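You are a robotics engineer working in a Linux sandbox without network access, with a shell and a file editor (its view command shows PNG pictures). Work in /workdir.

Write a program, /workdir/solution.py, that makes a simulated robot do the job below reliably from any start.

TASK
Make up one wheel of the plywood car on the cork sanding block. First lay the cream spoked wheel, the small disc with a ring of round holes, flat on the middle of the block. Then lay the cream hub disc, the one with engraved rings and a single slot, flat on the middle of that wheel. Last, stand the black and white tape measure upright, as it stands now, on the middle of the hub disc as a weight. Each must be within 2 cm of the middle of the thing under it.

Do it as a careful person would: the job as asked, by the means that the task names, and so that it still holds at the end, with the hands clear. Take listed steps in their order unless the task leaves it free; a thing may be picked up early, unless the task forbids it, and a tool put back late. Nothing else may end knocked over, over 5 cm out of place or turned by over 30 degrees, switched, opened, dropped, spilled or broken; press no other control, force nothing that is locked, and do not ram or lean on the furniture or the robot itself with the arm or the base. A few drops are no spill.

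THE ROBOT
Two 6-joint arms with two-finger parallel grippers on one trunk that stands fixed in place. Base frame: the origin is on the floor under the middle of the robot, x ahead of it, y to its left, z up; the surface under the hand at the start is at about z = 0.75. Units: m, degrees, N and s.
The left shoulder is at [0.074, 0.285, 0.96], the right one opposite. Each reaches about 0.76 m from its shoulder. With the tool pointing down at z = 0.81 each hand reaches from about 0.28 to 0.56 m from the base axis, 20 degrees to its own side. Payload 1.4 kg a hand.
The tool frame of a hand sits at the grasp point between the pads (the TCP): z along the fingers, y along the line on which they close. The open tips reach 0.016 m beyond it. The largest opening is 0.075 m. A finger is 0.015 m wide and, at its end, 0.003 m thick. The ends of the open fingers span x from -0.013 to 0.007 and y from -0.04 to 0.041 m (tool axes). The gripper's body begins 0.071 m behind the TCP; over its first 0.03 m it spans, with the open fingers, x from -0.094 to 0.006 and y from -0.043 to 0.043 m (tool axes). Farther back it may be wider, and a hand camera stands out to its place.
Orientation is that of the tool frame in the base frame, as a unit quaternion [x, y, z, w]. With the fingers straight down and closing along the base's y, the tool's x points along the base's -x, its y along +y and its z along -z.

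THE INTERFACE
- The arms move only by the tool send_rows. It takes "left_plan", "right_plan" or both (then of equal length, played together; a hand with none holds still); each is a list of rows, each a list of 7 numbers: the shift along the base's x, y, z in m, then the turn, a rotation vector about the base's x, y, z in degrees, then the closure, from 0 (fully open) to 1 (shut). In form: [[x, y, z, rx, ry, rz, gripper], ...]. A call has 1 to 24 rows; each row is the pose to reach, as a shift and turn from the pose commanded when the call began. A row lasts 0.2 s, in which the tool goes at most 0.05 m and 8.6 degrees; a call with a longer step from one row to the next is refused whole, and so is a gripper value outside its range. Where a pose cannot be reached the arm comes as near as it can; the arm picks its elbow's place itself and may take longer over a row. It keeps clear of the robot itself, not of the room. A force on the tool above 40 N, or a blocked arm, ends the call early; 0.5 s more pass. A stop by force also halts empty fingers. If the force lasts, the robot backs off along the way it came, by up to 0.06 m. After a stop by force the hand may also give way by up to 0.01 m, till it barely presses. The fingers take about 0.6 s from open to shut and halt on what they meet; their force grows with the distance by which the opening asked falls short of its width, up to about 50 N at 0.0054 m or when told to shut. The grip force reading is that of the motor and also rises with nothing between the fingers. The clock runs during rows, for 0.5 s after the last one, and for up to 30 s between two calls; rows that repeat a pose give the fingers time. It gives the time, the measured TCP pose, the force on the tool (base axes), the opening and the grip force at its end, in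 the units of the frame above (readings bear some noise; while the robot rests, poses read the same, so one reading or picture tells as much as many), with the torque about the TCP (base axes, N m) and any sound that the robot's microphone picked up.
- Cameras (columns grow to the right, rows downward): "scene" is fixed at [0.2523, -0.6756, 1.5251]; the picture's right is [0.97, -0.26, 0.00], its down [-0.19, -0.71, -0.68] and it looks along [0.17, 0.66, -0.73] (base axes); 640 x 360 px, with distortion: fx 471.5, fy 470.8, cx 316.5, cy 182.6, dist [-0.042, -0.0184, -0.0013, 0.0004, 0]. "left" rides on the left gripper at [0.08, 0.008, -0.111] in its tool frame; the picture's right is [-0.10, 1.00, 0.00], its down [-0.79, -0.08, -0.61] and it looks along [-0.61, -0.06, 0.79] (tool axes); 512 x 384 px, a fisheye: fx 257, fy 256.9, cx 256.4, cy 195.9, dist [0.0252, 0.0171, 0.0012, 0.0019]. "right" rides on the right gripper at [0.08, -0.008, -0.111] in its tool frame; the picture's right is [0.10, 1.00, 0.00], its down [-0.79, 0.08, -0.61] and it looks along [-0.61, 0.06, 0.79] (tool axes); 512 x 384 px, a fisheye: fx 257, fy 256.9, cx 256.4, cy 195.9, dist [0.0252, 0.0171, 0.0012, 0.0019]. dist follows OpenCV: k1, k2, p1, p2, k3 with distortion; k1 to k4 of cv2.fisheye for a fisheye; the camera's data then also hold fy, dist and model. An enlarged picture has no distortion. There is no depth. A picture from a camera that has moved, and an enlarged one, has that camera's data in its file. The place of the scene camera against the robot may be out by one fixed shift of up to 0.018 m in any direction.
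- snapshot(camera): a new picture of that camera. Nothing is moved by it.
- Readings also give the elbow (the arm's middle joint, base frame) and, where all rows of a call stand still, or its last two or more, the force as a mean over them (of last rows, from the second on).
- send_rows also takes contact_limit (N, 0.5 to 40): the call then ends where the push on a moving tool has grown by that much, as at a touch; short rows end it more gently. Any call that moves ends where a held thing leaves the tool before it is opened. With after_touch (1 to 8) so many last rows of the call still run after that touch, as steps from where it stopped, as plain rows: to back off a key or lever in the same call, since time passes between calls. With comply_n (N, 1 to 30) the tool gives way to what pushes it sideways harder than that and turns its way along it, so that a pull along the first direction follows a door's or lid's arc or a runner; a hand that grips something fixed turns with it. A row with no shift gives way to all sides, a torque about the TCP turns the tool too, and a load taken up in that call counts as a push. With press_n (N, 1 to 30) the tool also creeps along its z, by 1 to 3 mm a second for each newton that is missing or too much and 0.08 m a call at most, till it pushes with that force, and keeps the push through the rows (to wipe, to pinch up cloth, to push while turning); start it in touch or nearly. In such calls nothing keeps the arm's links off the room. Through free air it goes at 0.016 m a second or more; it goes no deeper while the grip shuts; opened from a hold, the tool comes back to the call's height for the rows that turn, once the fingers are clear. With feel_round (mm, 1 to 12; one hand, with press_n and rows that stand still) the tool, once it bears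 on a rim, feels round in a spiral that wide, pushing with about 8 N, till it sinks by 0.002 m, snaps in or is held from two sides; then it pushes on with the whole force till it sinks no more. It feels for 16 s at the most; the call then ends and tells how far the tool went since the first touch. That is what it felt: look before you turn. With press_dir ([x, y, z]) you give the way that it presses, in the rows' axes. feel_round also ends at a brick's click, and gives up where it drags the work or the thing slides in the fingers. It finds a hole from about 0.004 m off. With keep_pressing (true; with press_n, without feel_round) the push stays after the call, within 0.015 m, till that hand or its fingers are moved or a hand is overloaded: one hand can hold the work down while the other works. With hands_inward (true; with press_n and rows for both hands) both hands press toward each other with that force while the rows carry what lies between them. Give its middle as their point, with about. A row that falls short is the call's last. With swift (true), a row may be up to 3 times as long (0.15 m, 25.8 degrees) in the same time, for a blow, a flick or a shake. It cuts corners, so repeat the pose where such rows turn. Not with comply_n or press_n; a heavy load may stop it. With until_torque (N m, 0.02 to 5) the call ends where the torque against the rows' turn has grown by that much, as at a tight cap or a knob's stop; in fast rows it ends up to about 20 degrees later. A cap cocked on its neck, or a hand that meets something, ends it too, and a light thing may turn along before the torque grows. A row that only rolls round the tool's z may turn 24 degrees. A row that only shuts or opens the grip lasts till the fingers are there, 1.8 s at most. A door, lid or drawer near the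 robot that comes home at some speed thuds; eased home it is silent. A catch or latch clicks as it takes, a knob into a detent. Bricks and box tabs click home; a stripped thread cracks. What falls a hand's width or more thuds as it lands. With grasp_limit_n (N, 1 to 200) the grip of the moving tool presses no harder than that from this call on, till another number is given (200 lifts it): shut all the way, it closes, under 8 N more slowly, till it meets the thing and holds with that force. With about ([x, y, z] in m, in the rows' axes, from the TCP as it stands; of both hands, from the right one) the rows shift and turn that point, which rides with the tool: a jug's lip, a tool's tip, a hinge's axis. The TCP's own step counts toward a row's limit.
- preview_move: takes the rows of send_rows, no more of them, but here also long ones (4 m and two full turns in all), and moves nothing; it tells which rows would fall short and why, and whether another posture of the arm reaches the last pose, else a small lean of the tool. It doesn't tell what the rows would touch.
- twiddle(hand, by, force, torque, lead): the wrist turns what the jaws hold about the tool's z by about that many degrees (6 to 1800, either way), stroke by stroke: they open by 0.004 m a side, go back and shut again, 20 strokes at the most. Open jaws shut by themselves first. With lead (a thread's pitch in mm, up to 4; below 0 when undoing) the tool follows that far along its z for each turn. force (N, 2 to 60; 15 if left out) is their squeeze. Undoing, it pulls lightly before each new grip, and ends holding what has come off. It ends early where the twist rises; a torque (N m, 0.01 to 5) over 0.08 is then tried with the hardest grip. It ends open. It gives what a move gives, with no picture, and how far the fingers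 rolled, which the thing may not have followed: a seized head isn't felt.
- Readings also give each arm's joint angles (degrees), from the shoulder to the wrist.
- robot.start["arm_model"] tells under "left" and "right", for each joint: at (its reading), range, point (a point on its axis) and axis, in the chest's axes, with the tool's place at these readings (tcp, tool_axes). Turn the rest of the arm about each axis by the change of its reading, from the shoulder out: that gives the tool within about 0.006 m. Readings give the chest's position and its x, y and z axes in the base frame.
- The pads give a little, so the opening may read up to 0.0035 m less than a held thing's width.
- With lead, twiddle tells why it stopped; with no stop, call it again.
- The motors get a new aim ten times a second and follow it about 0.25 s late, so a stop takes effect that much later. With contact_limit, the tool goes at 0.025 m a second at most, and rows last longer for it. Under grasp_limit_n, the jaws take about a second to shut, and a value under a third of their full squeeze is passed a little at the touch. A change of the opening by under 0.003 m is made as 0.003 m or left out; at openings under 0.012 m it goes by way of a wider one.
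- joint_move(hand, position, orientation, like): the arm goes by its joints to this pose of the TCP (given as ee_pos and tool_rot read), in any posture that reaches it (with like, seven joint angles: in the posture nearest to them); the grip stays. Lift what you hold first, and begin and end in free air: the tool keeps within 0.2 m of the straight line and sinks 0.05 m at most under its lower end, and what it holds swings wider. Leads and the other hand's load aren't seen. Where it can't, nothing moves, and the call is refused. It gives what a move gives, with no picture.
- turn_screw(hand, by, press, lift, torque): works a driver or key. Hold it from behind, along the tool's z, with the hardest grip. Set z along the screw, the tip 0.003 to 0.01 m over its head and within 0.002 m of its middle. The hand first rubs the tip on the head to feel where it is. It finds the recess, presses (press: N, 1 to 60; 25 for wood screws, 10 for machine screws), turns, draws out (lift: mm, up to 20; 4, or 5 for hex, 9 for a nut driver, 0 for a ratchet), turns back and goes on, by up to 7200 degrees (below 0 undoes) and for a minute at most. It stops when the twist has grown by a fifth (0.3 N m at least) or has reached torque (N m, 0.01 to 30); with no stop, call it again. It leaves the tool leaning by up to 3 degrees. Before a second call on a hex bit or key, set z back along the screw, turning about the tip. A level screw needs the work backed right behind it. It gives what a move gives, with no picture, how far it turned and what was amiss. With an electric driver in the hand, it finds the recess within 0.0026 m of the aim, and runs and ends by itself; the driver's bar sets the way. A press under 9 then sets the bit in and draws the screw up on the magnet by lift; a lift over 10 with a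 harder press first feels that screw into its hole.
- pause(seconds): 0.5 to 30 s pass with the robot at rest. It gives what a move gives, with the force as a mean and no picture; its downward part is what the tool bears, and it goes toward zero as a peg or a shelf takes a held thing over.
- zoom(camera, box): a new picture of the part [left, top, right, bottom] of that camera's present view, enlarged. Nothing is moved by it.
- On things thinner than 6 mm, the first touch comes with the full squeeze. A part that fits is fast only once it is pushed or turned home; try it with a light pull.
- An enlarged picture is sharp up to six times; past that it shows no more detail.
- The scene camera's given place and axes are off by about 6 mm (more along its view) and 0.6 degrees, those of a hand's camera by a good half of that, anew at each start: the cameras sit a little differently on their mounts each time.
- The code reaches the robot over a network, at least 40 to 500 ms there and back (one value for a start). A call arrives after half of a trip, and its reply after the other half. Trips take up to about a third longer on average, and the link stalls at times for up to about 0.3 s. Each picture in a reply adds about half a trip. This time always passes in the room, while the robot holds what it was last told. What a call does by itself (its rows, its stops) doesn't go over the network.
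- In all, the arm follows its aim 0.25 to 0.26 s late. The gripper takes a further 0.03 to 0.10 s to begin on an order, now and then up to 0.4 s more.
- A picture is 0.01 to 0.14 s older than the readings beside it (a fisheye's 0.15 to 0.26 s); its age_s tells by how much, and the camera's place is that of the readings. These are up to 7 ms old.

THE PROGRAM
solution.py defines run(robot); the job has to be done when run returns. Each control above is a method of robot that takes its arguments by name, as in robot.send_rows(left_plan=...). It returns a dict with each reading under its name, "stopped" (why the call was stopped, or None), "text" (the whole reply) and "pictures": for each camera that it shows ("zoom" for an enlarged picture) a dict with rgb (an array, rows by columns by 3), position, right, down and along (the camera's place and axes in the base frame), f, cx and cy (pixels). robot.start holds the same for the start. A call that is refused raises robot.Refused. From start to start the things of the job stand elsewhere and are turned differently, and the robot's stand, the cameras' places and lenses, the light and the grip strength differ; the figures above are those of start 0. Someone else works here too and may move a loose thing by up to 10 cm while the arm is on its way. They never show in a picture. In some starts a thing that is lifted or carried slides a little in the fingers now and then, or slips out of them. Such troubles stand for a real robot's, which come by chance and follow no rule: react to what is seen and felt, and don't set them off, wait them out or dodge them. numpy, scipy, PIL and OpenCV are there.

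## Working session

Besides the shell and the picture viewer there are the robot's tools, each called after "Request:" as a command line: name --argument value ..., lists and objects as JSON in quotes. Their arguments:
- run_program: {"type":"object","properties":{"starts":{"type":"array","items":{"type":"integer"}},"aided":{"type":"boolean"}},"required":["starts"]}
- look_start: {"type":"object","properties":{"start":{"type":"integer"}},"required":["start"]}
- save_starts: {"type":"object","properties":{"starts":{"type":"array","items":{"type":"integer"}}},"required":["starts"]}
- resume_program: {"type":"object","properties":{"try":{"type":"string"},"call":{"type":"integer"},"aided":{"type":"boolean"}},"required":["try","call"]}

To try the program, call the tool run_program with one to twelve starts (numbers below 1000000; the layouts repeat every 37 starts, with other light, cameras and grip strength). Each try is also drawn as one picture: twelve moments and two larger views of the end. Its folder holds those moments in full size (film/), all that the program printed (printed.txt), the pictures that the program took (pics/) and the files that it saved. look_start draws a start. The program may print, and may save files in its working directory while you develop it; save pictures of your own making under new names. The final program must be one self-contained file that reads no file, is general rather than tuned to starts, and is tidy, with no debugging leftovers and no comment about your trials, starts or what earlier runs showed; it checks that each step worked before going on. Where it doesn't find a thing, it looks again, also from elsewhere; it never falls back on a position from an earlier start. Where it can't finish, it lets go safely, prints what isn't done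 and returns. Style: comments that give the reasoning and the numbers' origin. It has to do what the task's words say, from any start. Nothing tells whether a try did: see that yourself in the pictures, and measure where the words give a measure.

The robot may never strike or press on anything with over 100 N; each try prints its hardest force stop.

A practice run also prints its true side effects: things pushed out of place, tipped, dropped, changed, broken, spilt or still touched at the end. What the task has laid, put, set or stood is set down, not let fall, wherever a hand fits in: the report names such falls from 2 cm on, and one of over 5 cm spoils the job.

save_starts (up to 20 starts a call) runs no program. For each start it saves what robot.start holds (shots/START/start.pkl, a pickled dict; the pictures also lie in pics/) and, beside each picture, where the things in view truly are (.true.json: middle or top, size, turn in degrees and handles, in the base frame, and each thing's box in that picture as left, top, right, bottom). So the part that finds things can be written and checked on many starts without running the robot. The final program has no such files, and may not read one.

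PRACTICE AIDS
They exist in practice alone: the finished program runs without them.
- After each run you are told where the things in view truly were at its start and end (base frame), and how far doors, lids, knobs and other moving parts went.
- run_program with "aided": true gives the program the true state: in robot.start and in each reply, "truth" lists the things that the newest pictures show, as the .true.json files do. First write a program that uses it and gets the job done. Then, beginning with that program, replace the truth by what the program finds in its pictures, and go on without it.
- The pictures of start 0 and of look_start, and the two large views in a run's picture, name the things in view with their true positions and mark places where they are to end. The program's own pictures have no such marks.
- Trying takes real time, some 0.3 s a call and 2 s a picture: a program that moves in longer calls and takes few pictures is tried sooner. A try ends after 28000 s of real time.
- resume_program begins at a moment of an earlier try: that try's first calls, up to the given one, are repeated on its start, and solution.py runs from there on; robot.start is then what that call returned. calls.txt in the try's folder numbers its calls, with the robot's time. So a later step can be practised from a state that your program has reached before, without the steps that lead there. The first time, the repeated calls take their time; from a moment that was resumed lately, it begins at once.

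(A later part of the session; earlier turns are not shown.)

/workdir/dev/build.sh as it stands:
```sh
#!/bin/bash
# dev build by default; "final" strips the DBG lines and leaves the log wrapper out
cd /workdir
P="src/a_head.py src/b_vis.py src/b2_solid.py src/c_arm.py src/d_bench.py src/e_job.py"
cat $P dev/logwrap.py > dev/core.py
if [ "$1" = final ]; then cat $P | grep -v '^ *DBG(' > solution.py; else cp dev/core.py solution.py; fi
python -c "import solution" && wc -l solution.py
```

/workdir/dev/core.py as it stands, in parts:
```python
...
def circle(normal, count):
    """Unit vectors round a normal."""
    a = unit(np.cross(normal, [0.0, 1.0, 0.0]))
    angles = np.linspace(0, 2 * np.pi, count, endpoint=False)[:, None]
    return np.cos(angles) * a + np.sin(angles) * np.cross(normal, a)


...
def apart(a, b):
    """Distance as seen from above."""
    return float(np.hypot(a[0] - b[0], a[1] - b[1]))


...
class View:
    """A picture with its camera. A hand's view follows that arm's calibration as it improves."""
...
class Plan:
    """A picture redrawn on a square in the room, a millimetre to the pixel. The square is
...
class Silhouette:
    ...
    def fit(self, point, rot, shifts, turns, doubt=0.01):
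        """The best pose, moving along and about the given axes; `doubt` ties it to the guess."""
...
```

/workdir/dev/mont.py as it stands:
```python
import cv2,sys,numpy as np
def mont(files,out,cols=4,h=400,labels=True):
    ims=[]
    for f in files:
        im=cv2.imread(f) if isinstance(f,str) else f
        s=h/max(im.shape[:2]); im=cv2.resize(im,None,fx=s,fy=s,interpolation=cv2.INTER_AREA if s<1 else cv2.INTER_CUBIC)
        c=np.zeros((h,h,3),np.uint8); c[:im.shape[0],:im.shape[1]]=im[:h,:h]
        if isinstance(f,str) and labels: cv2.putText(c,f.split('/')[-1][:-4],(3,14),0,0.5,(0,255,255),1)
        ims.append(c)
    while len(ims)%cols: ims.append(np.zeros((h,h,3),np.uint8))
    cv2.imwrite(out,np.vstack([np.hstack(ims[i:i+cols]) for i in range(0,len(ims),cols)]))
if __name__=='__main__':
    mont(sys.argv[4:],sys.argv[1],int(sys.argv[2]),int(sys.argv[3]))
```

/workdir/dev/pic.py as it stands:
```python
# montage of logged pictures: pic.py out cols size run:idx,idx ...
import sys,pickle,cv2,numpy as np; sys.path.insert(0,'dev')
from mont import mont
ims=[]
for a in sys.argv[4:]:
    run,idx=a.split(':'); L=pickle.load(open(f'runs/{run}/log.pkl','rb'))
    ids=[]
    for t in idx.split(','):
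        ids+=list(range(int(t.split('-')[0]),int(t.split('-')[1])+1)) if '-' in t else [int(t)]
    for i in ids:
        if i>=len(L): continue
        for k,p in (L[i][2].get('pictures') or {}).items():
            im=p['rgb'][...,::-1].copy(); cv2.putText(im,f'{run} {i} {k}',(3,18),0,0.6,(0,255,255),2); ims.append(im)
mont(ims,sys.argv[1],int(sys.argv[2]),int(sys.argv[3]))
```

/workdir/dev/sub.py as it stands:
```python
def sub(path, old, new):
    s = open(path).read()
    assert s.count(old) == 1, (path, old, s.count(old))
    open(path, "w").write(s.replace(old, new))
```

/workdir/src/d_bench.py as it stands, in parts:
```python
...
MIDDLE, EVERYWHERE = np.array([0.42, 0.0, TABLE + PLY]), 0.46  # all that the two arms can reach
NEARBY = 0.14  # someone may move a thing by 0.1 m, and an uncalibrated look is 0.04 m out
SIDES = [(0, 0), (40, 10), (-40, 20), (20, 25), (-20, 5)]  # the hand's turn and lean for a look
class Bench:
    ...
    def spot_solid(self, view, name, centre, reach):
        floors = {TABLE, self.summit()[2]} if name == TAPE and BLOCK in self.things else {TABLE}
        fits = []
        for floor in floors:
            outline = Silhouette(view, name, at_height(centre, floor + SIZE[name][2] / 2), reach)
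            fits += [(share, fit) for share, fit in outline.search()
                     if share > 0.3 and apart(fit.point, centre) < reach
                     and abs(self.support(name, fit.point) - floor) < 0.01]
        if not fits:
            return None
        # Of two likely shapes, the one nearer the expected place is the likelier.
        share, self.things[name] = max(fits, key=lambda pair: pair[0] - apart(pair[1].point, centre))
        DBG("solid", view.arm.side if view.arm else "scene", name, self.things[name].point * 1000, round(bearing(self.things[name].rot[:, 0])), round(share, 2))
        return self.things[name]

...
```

```bash
cd /workdir && cat tmp/t2.py; for a in "left 77 85" "right 118 126" "left 157 165"; do set -- $a; python tmp/t2.py 022_start220 "spoked wheel" $1 $2 $3; echo; done
```

```text
import sys,pickle,numpy as np
np.set_printoptions(precision=1,suppress=True,linewidth=200)
log=pickle.load(open(f'runs/{sys.argv[1]}/log.pkl','rb'))
name,side=sys.argv[2],sys.argv[3]
for i in range(int(sys.argv[4]),int(sys.argv[5])+1):
    n,k,r=log[i]
    t=[t for t in r.get('truth') or [] if t['name']==name]
    print(i,n,r.get('time_s'),np.array(r.get(side+'_ee_pos',[0]))*1000,r.get(side+'_gripper_width'),r.get(side+'_grip_force'),[(np.array(x['centre'])*1000,x.get('tilt')) for x in t])
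77 send_rows 99.9 [498.5  35.3 765.4] 0.03 6.7 [(array([500.,  39., 751.]), 0)]
78 send_rows 102.0 [497.3  36.4 807.4] 0.03 6.8 [(array([499.,  40., 792.]), 1)]
79 zoom None [0] None None [(array([499.,  40., 792.]), 1)]
80 send_rows 105.0 [419.6 -32.4 810.6] 0.03 6.3 [(array([422., -28., 795.]), 0)]
81 pause 106.2 [419.6 -32.5 810.6] 0.03 6.9 [(array([422., -28., 795.]), 0)]
82 snapshot None [0] None None [(array([422., -28., 795.]), 0)]
83 zoom None [0] None None [(array([422., -28., 795.]), 0)]
84 send_rows 110.2 [362.7 -29.2 806.9] 0.0 15.3 [(array([385., -25., 781.]), 0)]
85 send_rows 112.1 [363.2 -29.  806.4] 0.0389 0.1 [(array([385., -25., 781.]), 0)]

118 send_rows 154.8 [379.7 -15.3 797.6] 0.03 5.4 [(array([384., -24., 781.]), 0)]
119 send_rows 156.4 [378.5 -16.2 812.8] 0.03 6.0 [(array([384., -25., 795.]), 0)]
120 zoom None [0] None None [(array([384., -25., 795.]), 0)]
121 send_rows 158.7 [407.  -52.2 812.5] 0.03 5.8 [(array([410., -59., 796.]), 0)]
122 pause 159.9 [406.9 -52.2 812.5] 0.03 6.1 [(array([410., -59., 796.]), 0)]
123 snapshot None [0] None None [(array([410., -59., 796.]), 0)]
124 zoom None [0] None None [(array([410., -59., 796.]), 0)]
125 send_rows 164.0 [367.6 -20.8 810.7] 0.0 8.1 [(array([381., -36., 781.]), 0)]
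126 send_rows 165.5 [367.5 -20.8 810.8] 0.0389 0.1 [(array([381., -36., 781.]), 0)]

157 send_rows 206.5 [382.9 -38.9 797.7] 0.0302 6.3 [(array([381., -35., 781.]), 0)]
158 send_rows 208.1 [385.  -39.7 815.5] 0.0302 6.2 [(array([384., -36., 798.]), 0)]
159 zoom None [0] None None [(array([384., -36., 798.]), 0)]
160 send_rows 210.5 [355.5 -83.  816.8] 0.03 5.7 [(array([356., -79., 799.]), 1)]
161 pause 211.8 [355.5 -83.1 816.9] 0.03 5.7 [(array([356., -79., 799.]), 1)]
162 snapshot None [0] None None [(array([356., -79., 799.]), 1)]
163 zoom None [0] None None [(array([356., -79., 799.]), 1)]
164 send_rows 216.0 [370.7 -31.4 813.9] 0.0 8.8 [(array([367., -37., 781.]), 0)]
165 send_rows 217.7 [370.5 -31.2 813.7] 0.0389 0.0 [(array([367., -37., 781.]), 0)]
```

```bash
cd /workdir && grep "tape" runs/022_start218/out.txt | cut -c1-120 | head -14; python dev/pic.py tmp/m.png 3 512 022_start218:126,134,137,140,144,115
```

```text
[7] solid scene tape measure [150.8 -50.7 783.8] 101 0.31
[121] STEP tape measure arm costs [ 9.4 10.8] t 141.0
Trouble: the tape measure is no longer where it was
[141] solid scene tape measure [445.3  39.2 783.8] -167 0.46
[141] STEP tape measure arm costs [14.7 20.4] t 167.1
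[144] solid left tape measure [443.7  35.7 783.8] 177 0.83
[152] solid left tape measure [441.3  34.1 783.8] -3 0.67
[156] solid left tape measure [440.9  30.4 783.8] -3 0.85
[164]   held tape measure moved [0.  0.  0.8] at [438.9  34.  830.5] tilt 1.0 0.0317 False
[169]   held tape measure moved [0.  0.  0.5] at [363.3  29.1 833.9] tilt 0.8 0.0317 False
[171]   held tape measure moved [ 0.   0.  -1.9] at [363.  -70.4 847.9] tilt 0.6 0.0317 False
[186] solid left tape measure [361.1 -71.  819.8] 179 0.7
The tape measure is in its place on the hub disc.
```

View /workdir/tmp/m.png

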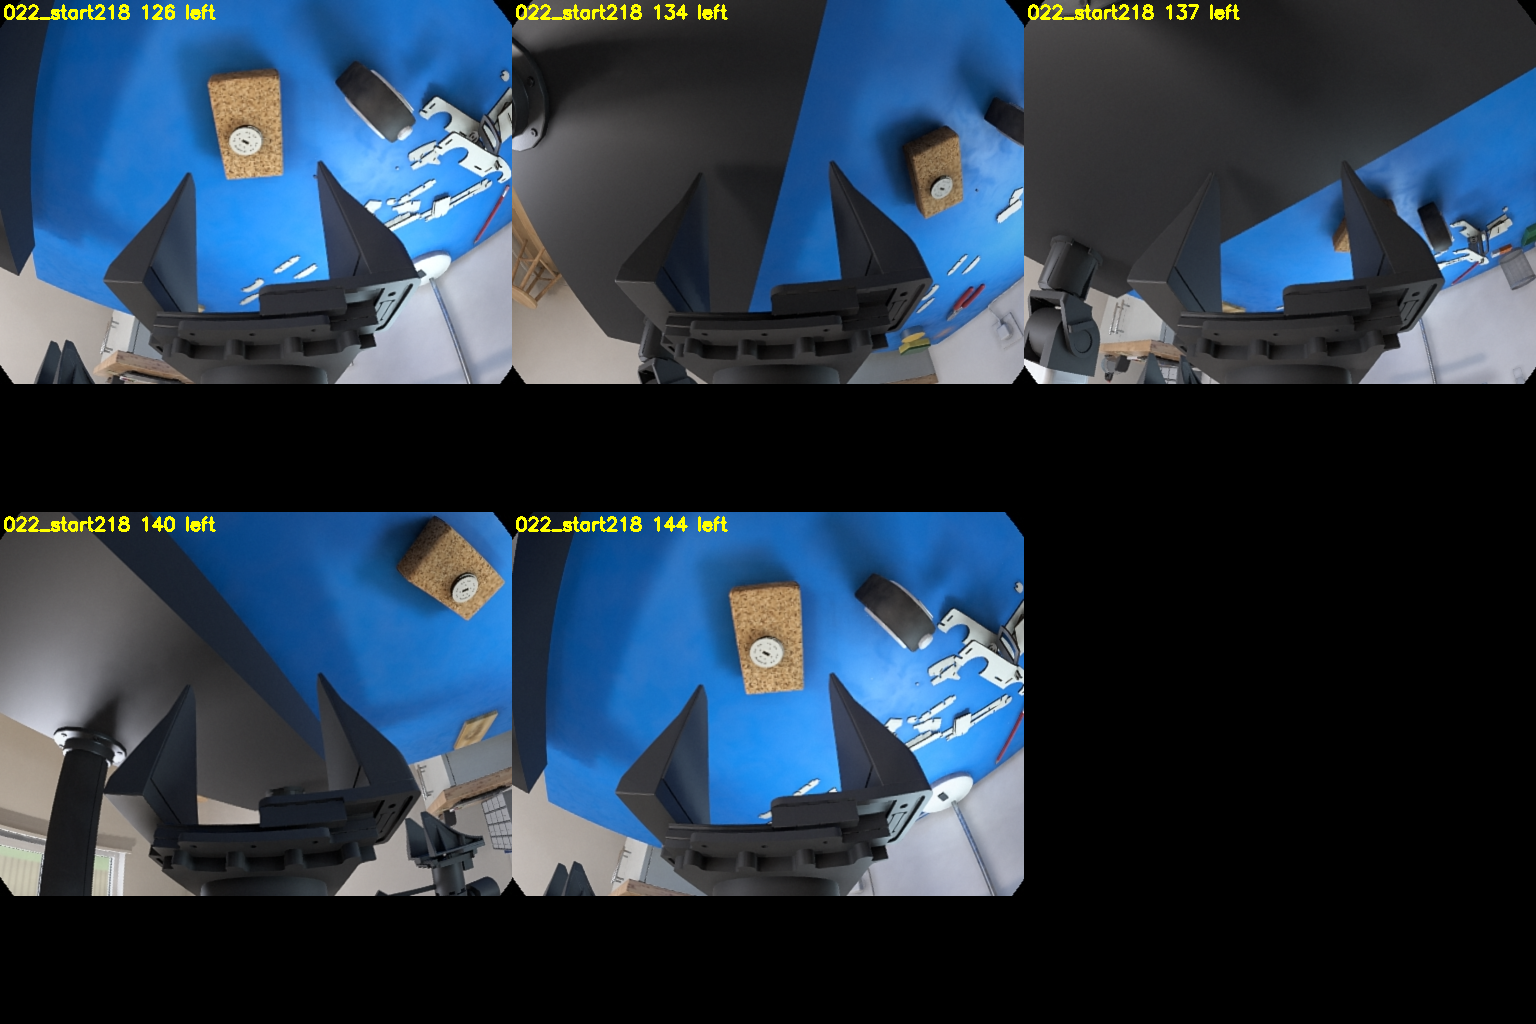

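```bash
cd /workdir && python - <<'E'
import sys,pickle,numpy as np,cv2
sys.path.insert(0,'dev')
import core as s
ims=[]
for r in ('022_start218','021_start200','022_start222'):
    L=pickle.load(open(f'runs/{r}/log.pkl','rb'))
    v=s.View(L[1][2]['pictures']['scene'])
    p=s.Plan(v,np.array([0.42,0,0.75]),0.5)
    im=np.uint8(p.rgb[...,::-1]).copy()
    for x in (0.1,0.15,0.2,0.25):
        c=int((x+0.08)*1000); cv2.line(im,(c,0),(c,999),(0,255,255),1); cv2.putText(im,str(x),(c-20,30+int(x*400)),0,0.8,(0,255,255),2)
    cv2.circle(im,(500,500),460,(0,0,255),2)
    ims.append(cv2.resize(im,(520,520)))
cv2.imwrite('tmp/m.png',np.hstack(ims))
E
```

```text
(no output)
```

View /workdir/tmp/m.png

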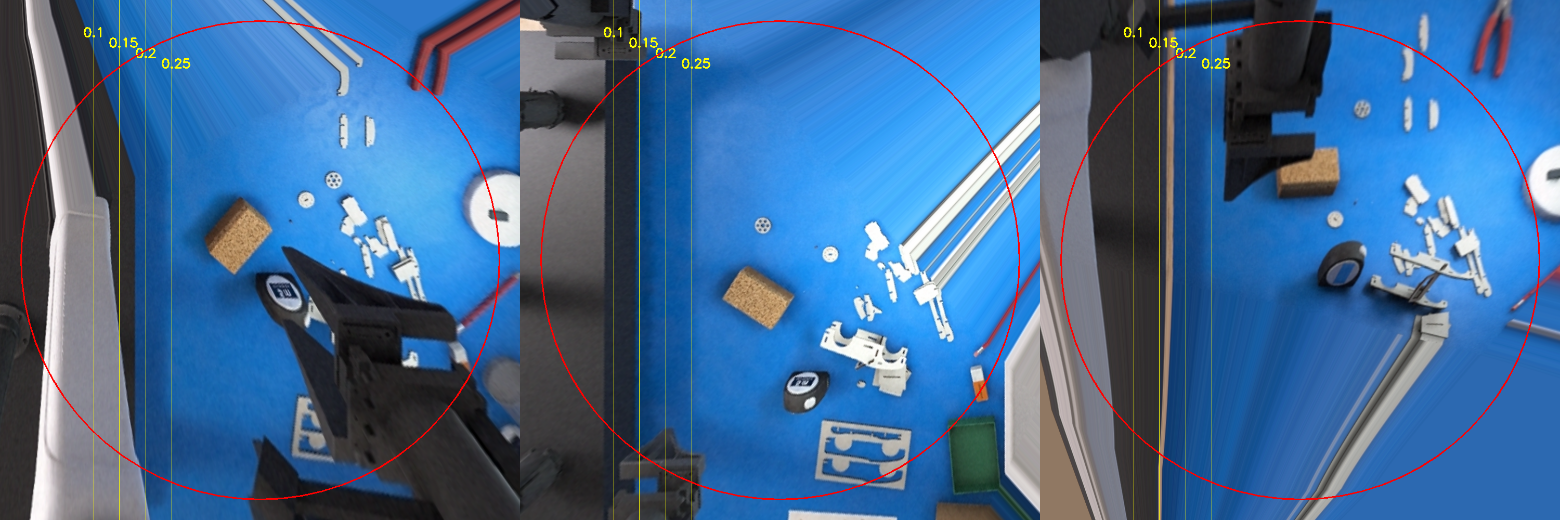

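```bash
cd /workdir && PYTHONPATH=dev python - <<'E'
from sub import sub
sub('src/d_bench.py','''                     if share > 0.3 and apart(fit.point, centre) < reach
''','''                     if share > 0.3 and apart(fit.point, centre) < reach and fit.point[0] > STAND
''')
sub('src/d_bench.py','''NEARBY = 0.14 ''','''STAND = 0.2  # up to this x there is only the robot's own stand, as black as the tape measure
NEARBY = 0.14 ''')
E
bash dev/build.sh
```

```text
1419 solution.py
```

Request:
run_program --starts '[224,225,226,227,228,229,230,231,232,233,234,235]' --aided true

```text
start 224: the program ran to its end; ended at 211 s after 175 calls; force stops 0; side effects: none; picture: runs/023_start224/film.png
truly, at the start (base frame, m): spoked wheel middle [0.554, -0.076, 0.751], turned -92.0 degrees; sanding block middle [0.403, -0.003, 0.765], turned 106.0 degrees; hub disc middle [0.483, 0.017, 0.751], turned 109.0 degrees; tape measure middle [0.428, 0.107, 0.783], turned 0.0 degrees; display base middle [0.505, -0.555, 0.756], turned -90.0 degrees; side panel middle [0.585, 0.14, 0.807], turned 18.0 degrees; dashboard middle [0.566, 0.091, 0.751], turned -109.0 degrees; windscreen frame middle [0.585, 0.169, 0.789], turned 108.0 degrees; side panel middle [0.58, 0.156, 0.757], turned 18.0 degrees; steering wheel middle [0.588, 0.155, 0.771], turned 108.0 degrees; console rib middle [0.59, 0.09, 0.751], turned -99.0 degrees; steering column middle [0.598, 0.156, 0.771], turned 18.0 degrees; bulkhead middle [0.608, 0.148, 0.78], turned 108.0 degrees; rear bumper middle [0.579, -0.3, 0.751], turned -90.0 degrees; front bumper middle [0.61, -0.36, 0.751], turned -90.0 degrees; seat side middle [0.592, -0.026, 0.751], turned -68.0 degrees
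truly, at the end (base frame, m): spoked wheel middle [0.403, -0.003, 0.781], turned -92.0 degrees; sanding block middle [0.403, -0.003, 0.765], turned 106.0 degrees; tape measure middle [0.406, -0.008, 0.819], turned 0.0 degrees; display base middle [0.505, -0.555, 0.756], turned -90.0 degrees; instruction sheet middle [0.525, 0.565, 0.75], its own corners [[0.415, 0.631, 0.75], [0.425, 0.484, 0.751], [0.635, 0.499, 0.75], [0.625, 0.646, 0.75]], 100% lying open; spent plywood sheet middle [0.57, 0.375, 0.751], turned 7.0 degrees; rear bumper middle [0.579, -0.3, 0.751], turned -90.0 degrees; front bumper middle [0.61, -0.36, 0.751], turned -90.0 degrees; wing mirror middle [0.566, 0.239, 0.751], turned 40.0 degrees; axle bar middle [0.58, -0.2, 0.751], turned -90.0 degrees; windscreen frame middle [0.585, 0.169, 0.789], turned 108.0 degrees; side panel middle [0.585, 0.14, 0.807], turned 18.0 degrees; side panel middle [0.58, 0.156, 0.757], turned 18.0 degrees; belly plate middle [0.622, 0.223, 0.751], turned -78.0 degrees

start 225: the program ran to its end; ended at 221 s after 178 calls; force stops 0; side effects: none; picture: runs/023_start225/film.png
truly, at the start (base frame, m): spoked wheel middle [0.527, -0.075, 0.751], turned 174.0 degrees; sanding block middle [0.43, -0.107, 0.765], turned 22.0 degrees; hub disc middle [0.564, -0.051, 0.751], turned 23.0 degrees; tape measure middle [0.554, 0.155, 0.783], turned 0.0 degrees; wing mirror middle [0.616, 0.139, 0.751], turned 40.0 degrees; side panel middle [0.635, 0.04, 0.807], turned 18.0 degrees; windscreen frame middle [0.635, 0.068, 0.789], turned 108.0 degrees; spent plywood sheet middle [0.62, 0.275, 0.751], turned 7.0 degrees; side panel middle [0.63, 0.056, 0.757], turned 18.0 degrees; steering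 wheel middle [0.638, 0.054, 0.771], turned 108.0 degrees; bulkhead middle [0.658, 0.048, 0.78], turned 108.0 degrees; dashboard middle [0.616, -0.009, 0.751], turned -109.0 degrees; belly plate middle [0.672, 0.123, 0.751], turned -78.0 degrees; boot lid middle [0.679, 0.129, 0.757], turned -74.0 degrees; bonnet middle [0.678, 0.118, 0.76], turned -89.0 degrees; roof panel middle [0.682, 0.121, 0.754], turned -58.0 degrees
truly, at the end (base frame, m): spoked wheel middle [0.431, -0.112, 0.781], turned 174.0 degrees; sanding block middle [0.43, -0.107, 0.765], turned 22.0 degrees; hub disc middle [0.431, -0.115, 0.784], turned 23.0 degrees; tape measure middle [0.432, -0.116, 0.819], turned -1.0 degrees; instruction sheet middle [0.575, 0.465, 0.75], its own corners [[0.465, 0.531, 0.75], [0.476, 0.384, 0.751], [0.685, 0.398, 0.75], [0.675, 0.546, 0.75]], 100% lying open; rear bumper middle [0.629, -0.4, 0.751], turned -90.0 degrees; display base middle [0.555, -0.655, 0.756], turned -90.0 degrees; axle bar middle [0.63, -0.3, 0.751], turned -90.0 degrees; spent plywood sheet middle [0.62, 0.275, 0.751], turned 7.0 degrees; front bumper middle [0.659, -0.46, 0.751], turned -90.0 degrees

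start 226: the program ran to its end; ended at 319 s after 258 calls; force stops 0; side effects: none; picture: runs/023_start226/film.png
truly, at the start (base frame, m): spoked wheel middle [0.386, -0.152, 0.751], turned -30.0 degrees; sanding block middle [0.383, -0.037, 0.765], turned 37.0 degrees; hub disc middle [0.481, -0.012, 0.751], turned 34.0 degrees; tape measure middle [0.398, 0.055, 0.783], turned 0.0 degrees; side panel middle [0.585, 0.09, 0.807], turned 18.0 degrees; windscreen frame middle [0.585, 0.118, 0.789], turned 108.0 degrees; wing mirror middle [0.566, 0.189, 0.751], turned 40.0 degrees; side panel middle [0.58, 0.106, 0.757], turned 18.0 degrees; steering wheel middle [0.588, 0.104, 0.771], turned 108.0 degrees; dashboard middle [0.566, 0.041, 0.751], turned -109.0 degrees; bulkhead middle [0.608, 0.098, 0.78], turned 108.0 degrees; console rib middle [0.59, 0.04, 0.751], turned -99.0 degrees; belly plate middle [0.622, 0.173, 0.751], turned -78.0 degrees; bonnet middle [0.628, 0.168, 0.76], turned -89.0 degrees; boot lid middle [0.629, 0.179, 0.757], turned -74.0 degrees; roof panel middle [0.632, 0.171, 0.754], turned -58.0 degrees
truly, at the end (base frame, m): spoked wheel middle [0.381, -0.037, 0.781], turned 109.0 degrees; sanding block middle [0.383, -0.037, 0.765], turned 37.0 degrees; hub disc middle [0.381, -0.04, 0.784], turned 34.0 degrees; tape measure middle [0.382, -0.042, 0.819], turned 0.0 degrees; instruction sheet middle [0.525, 0.515, 0.75], its own corners [[0.415, 0.581, 0.75], [0.426, 0.434, 0.751], [0.635, 0.448, 0.75], [0.625, 0.596, 0.75]], 100% lying open; display base middle [0.505, -0.605, 0.756], turned -90.0 degrees; rear bumper middle [0.579, -0.35, 0.751], turned -90.0 degrees; spent plywood sheet middle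 [0.57, 0.325, 0.751], turned 7.0 degrees; front bumper middle [0.609, -0.41, 0.751], turned -90.0 degrees; axle bar middle [0.58, -0.25, 0.751], turned -90.0 degrees; wing mirror middle [0.566, 0.189, 0.751], turned 40.0 degrees
Trouble: the right arm stopped in row 7 (right hand): the held thing left the tool; the commanded pose is now the measured one
Trouble: the spoked wheel is no longer where it was

start 227: the program ran to its end; ended at 246 s after 181 calls; force stops 0; side effects: none; picture: runs/023_start227/film.png
truly, at the start (base frame, m): spoked wheel middle [0.529, -0.196, 0.751], turned 83.0 degrees; sanding block middle [0.377, -0.076, 0.765], turned -126.0 degrees; hub disc middle [0.491, -0.148, 0.751], turned 35.0 degrees; tape measure middle [0.396, 0.211, 0.783], turned 0.0 degrees; axle bar middle [0.58, -0.25, 0.751], turned -90.0 degrees; side panel middle [0.585, 0.09, 0.807], turned 18.0 degrees; floor plate middle [0.597, -0.099, 0.754], turned -123.0 degrees; rear bumper middle [0.579, -0.35, 0.751], turned -90.0 degrees; windscreen frame middle [0.585, 0.118, 0.789], turned 108.0 degrees; seat side middle [0.592, -0.076, 0.751], turned -68.0 degrees; side panel middle [0.58, 0.106, 0.757], turned 18.0 degrees; steering wheel middle [0.588, 0.104, 0.771], turned 108.0 degrees; nose panel middle [0.631, -0.25, 0.751], turned -90.0 degrees; dashboard middle [0.566, 0.041, 0.751], turned -109.0 degrees; wing mirror middle [0.566, 0.189, 0.751], turned 40.0 degrees; bulkhead middle [0.608, 0.098, 0.78], turned 108.0 degrees
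truly, at the end (base frame, m): spoked wheel middle [0.377, -0.076, 0.781], turned 83.0 degrees; sanding block middle [0.377, -0.076, 0.765], turned -126.0 degrees; hub disc middle [0.376, -0.077, 0.784], turned 34.0 degrees; tape measure middle [0.376, -0.076, 0.819], turned 1.0 degrees; display base middle [0.505, -0.605, 0.756], turned -90.0 degrees; rear bumper middle [0.579, -0.35, 0.751], turned -90.0 degrees; spent plywood sheet middle [0.57, 0.325, 0.751], turned 7.0 degrees; front bumper middle [0.609, -0.41, 0.751], turned -90.0 degrees; axle bar middle [0.58, -0.25, 0.751], turned -90.0 degrees; wing mirror middle [0.566, 0.189, 0.751], turned 40.0 degrees; nose panel middle [0.631, -0.25, 0.751], turned -90.0 degrees

start 228: the program ran to its end; ended at 339 s after 206 calls; force stops 0; side effects: none; picture: runs/023_start228/film.png
truly, at the start (base frame, m): spoked wheel middle [0.575, -0.23, 0.751], turned -36.0 degrees; sanding block middle [0.416, -0.069, 0.765], turned -124.0 degrees; hub disc middle [0.447, 0.036, 0.751], turned -132.0 degrees; tape measure middle [0.382, 0.16, 0.783], turned 0.0 degrees; wing mirror middle [0.566, 0.139, 0.751], turned 40.0 degrees; side panel middle [0.585, 0.04, 0.807], turned 18.0 degrees; windscreen frame middle [0.585, 0.068, 0.789], turned 108.0 degrees; spent plywood sheet middle [0.57, 0.275, 0.751], turned 7.0 degrees; side panel middle [0.58, 0.056, 0.757], turned 18.0 degrees; steering wheel middle [0.588, 0.054, 0.771], turned 108.0 degrees; steering column middle [0.598, 0.056, 0.771], turned 18.0 degrees; bulkhead middle [0.608, 0.048, 0.78], turned 108.0 degrees; belly plate middle [0.622, 0.123, 0.751], turned -78.0 degrees; dashboard middle [0.566, -0.009, 0.751],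 turned -109.0 degrees; boot lid middle [0.629, 0.129, 0.757], turned -74.0 degrees; bonnet middle [0.628, 0.118, 0.76], turned -89.0 degrees
truly, at the end (base frame, m): spoked wheel middle [0.417, -0.07, 0.781], turned -66.0 degrees; sanding block middle [0.416, -0.069, 0.765], turned -124.0 degrees; hub disc middle [0.415, -0.069, 0.784], turned 145.0 degrees; tape measure middle [0.413, -0.069, 0.819], turned 0.0 degrees; rear bumper middle [0.579, -0.4, 0.751], turned -90.0 degrees; display base middle [0.505, -0.655, 0.756], turned -90.0 degrees; spent plywood sheet middle [0.57, 0.275, 0.751], turned 7.0 degrees; axle bar middle [0.58, -0.3, 0.751], turned -90.0 degrees; front bumper middle [0.609, -0.46, 0.751], turned -90.0 degrees; nose panel middle [0.631, -0.3, 0.751], turned -90.0 degrees
Trouble: the right arm stopped in row 7 (right hand): the held thing left the tool; the commanded pose is now the measured one

start 229: the program ran to its end; ended at 379 s after 272 calls; force stops 0; side effects: none; picture: runs/023_start229/film.png
truly, at the start (base frame, m): spoked wheel middle [0.491, -0.239, 0.751], turned 75.0 degrees; sanding block middle [0.369, -0.165, 0.765], turned -33.0 degrees; hub disc middle [0.486, -0.069, 0.751], turned -117.0 degrees; tape measure middle [0.45, 0.069, 0.783], turned 0.0 degrees; side panel middle [0.585, 0.04, 0.807], turned 18.0 degrees; display base middle [0.505, -0.655, 0.756], turned -90.0 degrees; windscreen frame middle [0.585, 0.068, 0.789], turned 108.0 degrees; side panel middle [0.58, 0.056, 0.757], turned 18.0 degrees; steering wheel middle [0.588, 0.054, 0.771], turned 108.0 degrees; dashboard middle [0.566, -0.009, 0.751], turned -109.0 degrees; steering column middle [0.598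, 0.056, 0.771], turned 18.0 degrees; bulkhead middle [0.608, 0.048, 0.78], turned 108.0 degrees; console rib middle [0.59, -0.01, 0.751], turned -99.0 degrees; belly plate middle [0.622, 0.123, 0.751], turned -78.0 degrees; bonnet middle [0.628, 0.118, 0.76], turned -89.0 degrees; boot lid middle [0.629, 0.129, 0.757], turned -74.0 degrees
truly, at the end (base frame, m): spoked wheel middle [0.372, -0.167, 0.781], turned 68.0 degrees; sanding block middle [0.369, -0.165, 0.765], turned -33.0 degrees; tape measure middle [0.372, -0.167, 0.819], turned -2.0 degrees; instruction sheet middle [0.525, 0.465, 0.75], its own corners [[0.415, 0.531, 0.75], [0.426, 0.384, 0.751], [0.635, 0.398, 0.75], [0.625, 0.546, 0.75]], 100% lying open; rear bumper middle [0.579, -0.4, 0.751], turned -90.0 degrees; display base middle [0.505, -0.655, 0.756], turned -90.0 degrees; axle bar middle [0.58, -0.3, 0.751], turned -90.0 degrees; spent plywood sheet middle [0.57, 0.275, 0.751], turned 7.0 degrees; front bumper middle [0.609, -0.46, 0.751], turned -90.0 degrees; nose panel middle [0.631, -0.3, 0.751], turned -90.0 degrees
Trouble: the right arm stopped in row 7 (right hand): the held thing left the tool; the commanded pose is now the measured one
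Trouble: the right arm stopped in row 10 (right hand): the held thing left the tool; the commanded pose is now the measured one
Trouble: the tape measure is sliding out of the fingers

start 230: the program ran to its end; ended at 309 s after 230 calls; force stops 0; side effects: none; picture: runs/023_start230/film.png
truly, at the start (base frame, m): spoked wheel middle [0.474, -0.002, 0.751], turned 37.0 degrees; sanding block middle [0.362, 0.044, 0.765], turned -117.0 degrees; hub disc middle [0.496, -0.1, 0.751], turned 47.0 degrees; tape measure middle [0.372, 0.196, 0.783], turned 0.0 degrees; side panel middle [0.585, 0.14, 0.807], turned 18.0 degrees; dashboard middle [0.566, 0.091, 0.751], turned -109.0 degrees; windscreen frame middle [0.585, 0.168, 0.789], turned 108.0 degrees; side panel middle [0.58, 0.156, 0.757], turned 18.0 degrees; steering wheel middle [0.588, 0.154, 0.771], turned 108.0 degrees; steering column middle [0.598, 0.156, 0.771], turned 18.0 degrees; console rib middle [0.59, 0.09, 0.751], turned -99.0 degrees; bulkhead middle [0.608, 0.148, 0.78], turned 108.0 degrees; wing mirror middle [0.566, 0.239, 0.751], turned 40.0 degrees; seat side middle [0.592, -0.026, 0.751], turned -68.0 degrees; wing mirror middle [0.605, 0.01, 0.751], turned -116.0 degrees; axle bar middle [0.624, 0.048, 0.751], turned -102.0 degrees
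truly, at the end (base frame, m): spoked wheel middle [0.289, 0.004, 0.781], turned 82.0 degrees; sanding block middle [0.289, 0.002, 0.765], turned -118.0 degrees; hub disc middle [0.29, 0.006, 0.784], turned 48.0 degrees; tape measure middle [0.291, 0.008, 0.819], turned 0.0 degrees; display base middle [0.505, -0.555, 0.756], turned -90.0 degrees; instruction sheet middle [0.525, 0.565, 0.75], its own corners [[0.415, 0.631, 0.75], [0.426, 0.484, 0.751], [0.635, 0.498, 0.75], [0.625, 0.646, 0.75]], 100% lying open; spent plywood sheet middle [0.57, 0.375, 0.751], turned 7.0 degrees; front bumper middle [0.609, -0.36, 0.751], turned -90.0 degrees; wing mirror middle [0.566, 0.239, 0.751], turned 40.0 degrees; axle bar middle [0.58, -0.2, 0.751], turned -90.0 degrees; windscreen frame middle [0.585, 0.168, 0.789], turned 108.0 degrees; side panel middle [0.585, 0.14, 0.807], turned 18.0 degrees; side panel middle [0.58, 0.156, 0.757], turned 18.0 degrees; steering wheel middle [0.588, 0.154, 0.771], turned 108.0 degrees; belly plate middle [0.622, 0.223, 0.751], turned -78.0 degrees; boot lid middle [0.629, 0.229, 0.757], turned -74.0 degrees
Trouble: the left arm stopped in row 9 (left hand): the held thing left the tool; the commanded pose is now the measured one

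start 231: the program ran to its end; ended at 228 s after 191 calls; force stops 0; side effects: none; picture: runs/023_start231/film.png
truly, at the start (base frame, m): spoked wheel middle [0.525, -0.227, 0.751], turned -23.0 degrees; sanding block middle [0.364, -0.107, 0.765], turned -21.0 degrees; hub disc middle [0.468, 0.001, 0.751], turned 13.0 degrees; tape measure middle [0.446, 0.18, 0.783], turned 0.0 degrees; display base middle [0.505, -0.605, 0.756], turned -90.0 degrees; side panel middle [0.585, 0.09, 0.807], turned 18.0 degrees; windscreen frame middle [0.585, 0.118, 0.789], turned 108.0 degrees; dashboard middle [0.566, 0.041, 0.751], turned -109.0 degrees; side panel middle [0.58, 0.106, 0.757], turned 18.0 degrees; steering wheel middle [0.588, 0.104, 0.771], turned 108.0 degrees; bulkhead middle [0.608, 0.098, 0.78], turned 108.0 degrees; console rib middle [0.59, 0.04, 0.751], turned -99.0 degrees; belly plate middle [0.622, 0.173, 0.751], turned -78.0 degrees; bonnet middle [0.628, 0.168, 0.76], turned -89.0 degrees; boot lid middle [0.629, 0.179, 0.757], turned -74.0 degrees; seat side middle [0.592, -0.076, 0.751], turned -68.0 degrees
truly, at the end (base frame, m): spoked wheel middle [0.363, -0.11, 0.781], turned -23.0 degrees; sanding block middle [0.364, -0.107, 0.765], turned -21.0 degrees; hub disc middle [0.362, -0.11, 0.784], turned 13.0 degrees; tape measure middle [0.362, -0.108, 0.819], turned -1.0 degrees; instruction sheet middle [0.525, 0.515, 0.75], its own corners [[0.415, 0.581, 0.75], [0.426, 0.434, 0.751], [0.635, 0.448, 0.75], [0.625, 0.596, 0.75]], 100% lying open; display base middle [0.505, -0.605, 0.756], turned -90.0 degrees; rear bumper middle [0.579, -0.35, 0.751], turned -90.0 degrees; spent plywood sheet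 middle [0.57, 0.325, 0.751], turned 7.0 degrees; front bumper middle [0.609, -0.41, 0.751], turned -90.0 degrees; axle bar middle [0.58, -0.25, 0.751], turned -90.0 degrees; wing mirror middle [0.566, 0.189, 0.751], turned 40.0 degrees; nose panel middle [0.631, -0.25, 0.751], turned -90.0 degrees
Trouble: the left arm stopped in row 7 (left hand): the held thing left the tool; the commanded pose is now the measured one

start 232: the program ran to its end; ended at 395 s after 297 calls; force stops 0; side effects: none; picture: runs/023_start232/film.png
truly, at the start (base frame, m): spoked wheel middle [0.417, -0.259, 0.751], turned 99.0 degrees; sanding block middle [0.395, -0.029, 0.765], turned -135.0 degrees; hub disc middle [0.512, -0.034, 0.751], turned 85.0 degrees; tape measure middle [0.376, 0.135, 0.783], turned 0.0 degrees; floor plate middle [0.597, -0.149, 0.754], turned -123.0 degrees; seat side middle [0.592, -0.126, 0.751], turned -68.0 degrees; axle bar middle [0.58, -0.3, 0.751], turned -90.0 degrees; wing mirror middle [0.605, -0.09, 0.751], turned -116.0 degrees; dashboard middle [0.566, -0.009, 0.751], turned -109.0 degrees; side panel middle [0.585, 0.04, 0.807], turned 18.0 degrees; nose panel middle [0.631, -0.3, 0.751], turned -90.0 degrees; console rib middle [0.59, -0.01, 0.751], turned -99.0 degrees; rear bumper middle [0.579, -0.4, 0.751], turned -90.0 degrees; axle bar middle [0.624, -0.052, 0.751], turned -102.0 degrees; cross brace middle [0.649, -0.109, 0.753], turned -105.0 degrees; seat side middle [0.64, -0.082, 0.751], turned -135.0 degrees
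truly, at the end (base frame, m): spoked wheel middle [0.394, -0.027, 0.781], turned 102.0 degrees; sanding block middle [0.395, -0.029, 0.765], turned -135.0 degrees; hub disc middle [0.394, -0.028, 0.784], turned 85.0 degrees; tape measure middle [0.394, -0.029, 0.819], turned -9.0 degrees; rear bumper middle [0.579, -0.4, 0.751], turned -90.0 degrees; display base middle [0.505, -0.655, 0.756], turned -90.0 degrees; axle bar middle [0.58, -0.3, 0.751], turned -90.0 degrees; spent plywood sheet middle [0.57, 0.275, 0.751], turned 7.0 degrees; front bumper middle [0.609, -0.46, 0.751], turned -90.0 degrees; nose panel middle [0.631, -0.3, 0.751], turned -90.0 degrees
Trouble: the right arm stopped in row 9 (right hand): the held thing left the tool; the commanded pose is now the measured one
Trouble: the spoked wheel is out of the left arm's reach
Trouble: the right arm stopped in row 8 (right hand): the held thing left the tool; the commanded pose is now the measured one
Trouble: the left arm stopped in row 6 (left hand): the held thing left the tool; the commanded pose is now the measured one

start 233: the program ran to its end; ended at 233 s after 184 calls; force stops 0; side effects: none; picture: runs/023_start233/film.png
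truly, at the start (base frame, m): spoked wheel middle [0.459, -0.1, 0.751], turned -155.0 degrees; sanding block middle [0.377, -0.097, 0.765], turned 72.0 degrees; hub disc middle [0.465, -0.052, 0.751], turned 32.0 degrees; tape measure middle [0.413, 0.237, 0.783], turned 0.0 degrees; side panel middle [0.585, 0.09, 0.807], turned 18.0 degrees; windscreen frame middle [0.585, 0.118, 0.789], turned 108.0 degrees; axle bar middle [0.58, -0.25, 0.751], turned -90.0 degrees; floor plate middle [0.597, -0.099, 0.754], turned -123.0 degrees; seat side middle [0.592, -0.076, 0.751], turned -68.0 degrees; wing mirror middle [0.566, 0.189, 0.751], turned 40.0 degrees; side panel middle [0.58, 0.106, 0.757], turned 18.0 degrees; dashboard middle [0.566, 0.041, 0.751], turned -109.0 degrees; bulkhead middle [0.608, 0.098, 0.78], turned 108.0 degrees; wing mirror middle [0.605, -0.04, 0.751], turned -116.0 degrees; console rib middle [0.59, 0.04, 0.751], turned -99.0 degrees; rear bumper middle [0.579, -0.35, 0.751], turned -90.0 degrees
truly, at the end (base frame, m): spoked wheel middle [0.376, -0.101, 0.781], turned -155.0 degrees; sanding block middle [0.377, -0.097, 0.765], turned 72.0 degrees; hub disc middle [0.376, -0.103, 0.784], turned 32.0 degrees; tape measure middle [0.378, -0.1, 0.819], turned 1.0 degrees; instruction sheet middle [0.525, 0.515, 0.75], its own corners [[0.415, 0.581, 0.75], [0.426, 0.434, 0.751], [0.635, 0.448, 0.75], [0.625, 0.596, 0.75]], 100% lying open; display base middle [0.505, -0.605, 0.756], turned -90.0 degrees; spent plywood sheet middle [0.57, 0.325, 0.751], turned 7.0 degrees; rear bumper middle [0.579, -0.35, 0.751], turned -90.0 degrees; front bumper middle [0.609, -0.41, 0.751], turned -90.0 degrees; axle bar middle [0.58, -0.25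, 0.751], turned -90.0 degrees; wing mirror middle [0.566, 0.189, 0.751], turned 40.0 degrees; nose panel middle [0.631, -0.25, 0.751], turned -90.0 degrees

start 234: the program ran to its end; ended at 235 s after 151 calls; force stops 0; side effects: none; picture: runs/023_start234/film.png
truly, at the start (base frame, m): spoked wheel middle [0.399, -0.341, 0.751], turned -41.0 degrees; sanding block middle [0.367, -0.144, 0.765], turned 138.0 degrees; hub disc middle [0.515, -0.159, 0.751], turned -65.0 degrees; tape measure middle [0.4, -0.001, 0.783], turned 0.0 degrees; side panel middle [0.585, 0.04, 0.807], turned 18.0 degrees; dashboard middle [0.566, -0.009, 0.751], turned -109.0 degrees; windscreen frame middle [0.585, 0.068, 0.789], turned 108.0 degrees; side panel middle [0.58, 0.056, 0.757], turned 18.0 degrees; steering wheel middle [0.588, 0.054, 0.771], turned 108.0 degrees; console rib middle [0.59, -0.01, 0.751], turned -99.0 degrees; wing mirror middle [0.566, 0.139, 0.751], turned 40.0 degrees; bulkhead middle [0.608, 0.048, 0.78], turned 108.0 degrees; axle bar middle [0.58, -0.3, 0.751], turned -90.0 degrees; seat side middle [0.592, -0.126, 0.751], turned -68.0 degrees; wing mirror middle [0.605, -0.09, 0.751], turned -116.0 degrees; axle bar middle [0.624, -0.052, 0.751], turned -102.0 degrees
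truly, at the end (base frame, m): spoked wheel middle [0.366, -0.144, 0.781], turned -41.0 degrees; sanding block middle [0.367, -0.144, 0.765], turned 138.0 degrees; hub disc middle [0.365, -0.144, 0.784], turned -66.0 degrees; tape measure middle [0.366, -0.145, 0.819], turned 0.0 degrees; instruction sheet middle [0.525, 0.465, 0.75], its own corners [[0.415, 0.531, 0.75], [0.426, 0.384, 0.751], [0.635, 0.398, 0.75], [0.625, 0.546, 0.75]], 100% lying open; rear bumper middle [0.579, -0.4, 0.751], turned -90.0 degrees; display base middle [0.505, -0.655, 0.756], turned -90.0 degrees; axle bar middle [0.58, -0.3, 0.751], turned -90.0 degrees; front bumper middle [0.609, -0.46, 0.751], turned -90.0 degrees; spent plywood sheet middle [0.57, 0.275, 0.751], turned 7.0 degrees; nose panel middle [0.631, -0.3, 0.751], turned -90.0 degrees

start 235: the program ran to its end; ended at 220 s after 187 calls; force stops 0; side effects: none; picture: runs/023_start235/film.png
truly, at the start (base frame, m): spoked wheel middle [0.392, -0.198, 0.751], turned 99.0 degrees; sanding block middle [0.36, -0.046, 0.765], turned -111.0 degrees; hub disc middle [0.5, -0.025, 0.751], turned 74.0 degrees; tape measure middle [0.361, 0.131, 0.783], turned 0.0 degrees; side panel middle [0.585, 0.09, 0.807], turned 18.0 degrees; windscreen frame middle [0.585, 0.118, 0.789], turned 108.0 degrees; dashboard middle [0.566, 0.041, 0.751], turned -109.0 degrees; side panel middle [0.58, 0.106, 0.757], turned 18.0 degrees; steering wheel middle [0.588, 0.104, 0.771], turned 108.0 degrees; wing mirror middle [0.566, 0.189, 0.751], turned 40.0 degrees; console rib middle [0.59, 0.04, 0.751], turned -99.0 degrees; bulkhead middle [0.608, 0.098, 0.78], turned 108.0 degrees; belly plate middle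 [0.622, 0.173, 0.751], turned -78.0 degrees; seat side middle [0.592, -0.076, 0.751], turned -68.0 degrees; bonnet middle [0.628, 0.168, 0.76], turned -89.0 degrees; axle bar middle [0.624, -0.002, 0.751], turned -102.0 degrees
truly, at the end (base frame, m): spoked wheel middle [0.36, -0.046, 0.781], turned 99.0 degrees; sanding block middle [0.36, -0.046, 0.765], turned -111.0 degrees; hub disc middle [0.36, -0.047, 0.784], turned 74.0 degrees; tape measure middle [0.357, -0.047, 0.819], turned 0.0 degrees; instruction sheet middle [0.525, 0.515, 0.75], its own corners [[0.415, 0.581, 0.75], [0.426, 0.434, 0.751], [0.635, 0.448, 0.75], [0.625, 0.596, 0.75]], 100% lying open; display base middle [0.505, -0.605, 0.756], turned -90.0 degrees; rear bumper middle [0.579, -0.35, 0.751], turned -90.0 degrees; spent plywood sheet middle [0.57, 0.325, 0.751], turned 7.0 degrees; front bumper middle [0.609, -0.41, 0.751], turned -90.0 degrees; axle bar middle [0.58, -0.25, 0.751], turned -90.0 degrees; wing mirror middle [0.566, 0.189, 0.751], turned 40.0 degrees
```

```bash
cd /workdir && python dev/events.py 023 | sed 's/; the commanded pose[^;]*//g; s/stopped in //g; s/the held thing left the tool/slip/g' | cut -c1-420; python - <<'E'
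import pickle
for r in ('023_start224','023_start229'):
    L=pickle.load(open(f'runs/{r}/log.pkl','rb'))
    print(r,[(i,t['centre']) for i,(n,k,x) in enumerate(L) for t in x.get('truth',[]) if t['name']=='hub disc'][-1],len(L))
E
for s in 226 229 232; do echo == $s; grep -B3 -A4 "Trouble" runs/023_start$s/out.txt | cut -c1-125 | grep -v -E "routes|width|share"; done
```

```text
023_start224 
023_start225 105-106 hub disc [2. 0. 1.] 0d
023_start226 68 STOP row 7 (right hand): slip
023_start227 
023_start228 108 STOP row 7 (right hand): slip; 107-108 hub disc [-9. 21.  0.] 82d; 174-175 tape measure [ 0. -2.  1.] 0d
023_start229 70 STOP row 7 (right hand): slip; 101 STOP row 10 (right hand): slip; 123-124 spoked wheel [4. 1. 1.] 0d; 177-178 hub disc [ 2. -2.  0.] 0d; 217-218 tape measure [-1.  1. -4.] 1d
023_start230 71-72 spoked wheel [ 2. -1.  0.] 4d; 75 STOP row 9 (left hand): slip; 74-98 sanding block [-73. -42.   0.] 1d; 156-157 hub disc [-3.  1.  0.] 0d
023_start231 66-67 spoked wheel [-1. -2.  0.] 0d; 142 STOP row 7 (left hand): slip; 141-142 tape measure [-1. -2.  0.] 1d
023_start232 68 STOP row 9 (right hand): slip; 163-164 hub disc [ 3. -1.  0.] 0d; 208-209 tape measure [0. 0. 1.] 7d; 212 STOP row 8 (right hand): slip; 244 STOP row 6 (left hand): slip; 243-244 tape measure [-3.  1. -1.] 1d
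023_start233 
023_start234 
023_start235 
023_start224 (175, [0.405, -0.005, 0.784]) 176
023_start229 (272, [0.373, -0.168, 0.784]) 273
== 226
[66] solid right sanding block [384.  -47.1 765. ] -143 0.9
[66] solid right tape measure [398.9  44.  783.8] 7 0.56
[67]   held spoked wheel moved [0.3 0.1 0.2] at [ 405.9 -100.   797.4] tilt 0.1 0.0298 False
Trouble: the right arm stopped in row 7 (right hand): the held thing left the tool; the commanded pose is now the measured on
[70] STEP spoked wheel arm costs [0.5 4.1] t 93.8
[75] solid left sanding block [382.6 -38.6 765. ] -143 0.84
[75] solid left tape measure [397.5  52.8 783.8] 0 0.86
[76] disc left hub disc raw [481.7 -13.  753.3] 0.02 cal [482.1 -12.8 753.2] 0.0 True
--
[91] solid left tape measure [399.8  55.1 783.8] -178 0.7
[99] solid left sanding block [384.9 -33.7 765. ] 39 0.78
[99] solid left tape measure [398.3  54.1 783.8] 0 0.55
Trouble: the spoked wheel is no longer where it was
[122] disc left spoked wheel raw [ 503.3 -215.3  747.2] 0.43 cal [ 503.3 -215.3  747.2] 0.43 False
[122] STEP spoked wheel arm costs [inf 4.5] t 142.4
[126] solid right sanding block [383.3 -46.6 765. ] 37 0.87
[126] solid right tape measure [398.8  47.3 783.8] 177 0.53
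== 229
[67]  put [ 368.1 -160.4  796. ] 40 0.0
[69]   held spoked wheel moved [-0.  -0.9 -0.4] at [ 491.9 -235.6  793.9] tilt 0.4 0.0302 False
Trouble: the right arm stopped in row 7 (right hand): the held thing left the tool; the commanded pose is now the measured on
[72] STEP spoked wheel arm costs [39.7 27.6] t 104.3
[75] solid right sanding block [ 370.4 -162.2  765. ] -33 0.86
[76] disc right spoked wheel raw [ 460.4 -225.   753.5] 0.1 cal [ 460.4 -225.1  753.4] 0.09 True
[80]  review 0 [0. 0. 0.] tilt 0.0 cream 0
--
[98]  put [ 372.3 -164.4  796. ] -30 0.2
[100]   held spoked wheel moved [ 0.6  0.7 -0. ] at [ 459.2 -224.5  794.2] tilt 0.5 0.0298 False
Trouble: the right arm stopped in row 10 (right hand): the held thing left the tool; the commanded pose is now the measured o
[103] STEP spoked wheel arm costs [34.1 20.9] t 146.9
[106] solid right sanding block [ 369.9 -161.8  765. ] 147 0.85
[107] disc right hub disc raw [488.6 -65.2 753.3] 0.12 cal [488.7 -65.3 753.2] 0.1 True
[108] disc right spoked wheel raw [ 346.9 -215.   753.7] 0.52 cal [ 346.9 -215.2  753.6] 0.52 True
--
[216]   held tape measure moved [  0.   0. -32.] at [445.4  74.  799. ] tilt 0.8 0.0316 False
Trouble: the tape measure is sliding out of the fingers
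[220] STEP tape measure arm costs [10.1 10.4] t 307.2
[223] solid left sanding block [ 366.5 -164.6  765. ] 145 0.75
[224] disc on disc [ 371.7 -168.4  786.8] 0.29 [ 372.1 -169.   786. ]
[228]  review 2 [ 5.6 -4.4 19.5] tilt 0.0 cream 0
== 232
[65]  put [396.5 -34.4 796. ] 50 -0.0
[67]   held spoked wheel moved [ 0.6 -0.1 -0.1] at [ 415.  -262.4  795.9] tilt 0.1 0.03 False
Trouble: the right arm stopped in row 9 (right hand): the held thing left the tool; the commanded pose is now the measured on
[70] STEP spoked wheel arm costs [3.4 4. ] t 97.6
[74] solid left sanding block [394.4 -29.9 765. ] 44 0.83
[79]  review 0 [0. 0. 0.] tilt 0.0 cream 0
[83] disc left spoked wheel raw [ 403.  -222.7  753.5] 0.04 cal [ 403.2 -222.8  753.3] 0.03 True
[86] solid left sanding block [401.3 -29.8 765. ] 44 0.87
[87] disc left spoked wheel raw [ 405.1 -222.4  754.2] 0.32 cal [ 404.1 -221.3  753.9] 0.05 True
[87]  grip left inf [ 403.5 -222.1  766.9] -130 0
Trouble: the spoked wheel is out of the left arm's reach
[87] STEP spoked wheel arm costs [inf 4.1] t 118.6
[92] solid right sanding block [394.1 -31.  765. ] 45 0.92
[97]  review 0 [0. 0. 0.] tilt 0.0 cream 0
[100] solid right sanding block [396.8 -33.2 765. ] 45 0.83
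--
[211]   held tape measure moved [0.  0.  2.2] at [376.9 130.3 830.8] tilt 1.5 0.0318 False
Trouble: the right arm stopped in row 8 (right hand): the held thing left the tool; the commanded pose is now the measured on
[215] STEP tape measure arm costs [ 4.4 10.7] t 291.1
[220] solid left sanding block [393.  -27.9 765. ] 44 0.77
[220] solid left tape measure [397.4  72.8 783.8] -9 0.76
[221] disc on disc [393.5 -28.5 785. ] 0.05 [393.2 -28.2 786. ]
--
[243]  put [394.6 -25.3 836.9] -9 0.5
Trouble: the left arm stopped in row 6 (left hand): the held thing left the tool; the commanded pose is now the measured one
[247] STEP tape measure arm costs [ 7.9 11.1] t 334.2
[250] solid left sanding block [393.1 -28.6 765. ] 44 0.75
[250] solid left tape measure [395.6  74.4 783.8] 169 0.8
[251] disc on disc [393.7 -28.9 784.7] 0.1 [393.3 -28.4 786. ]
```

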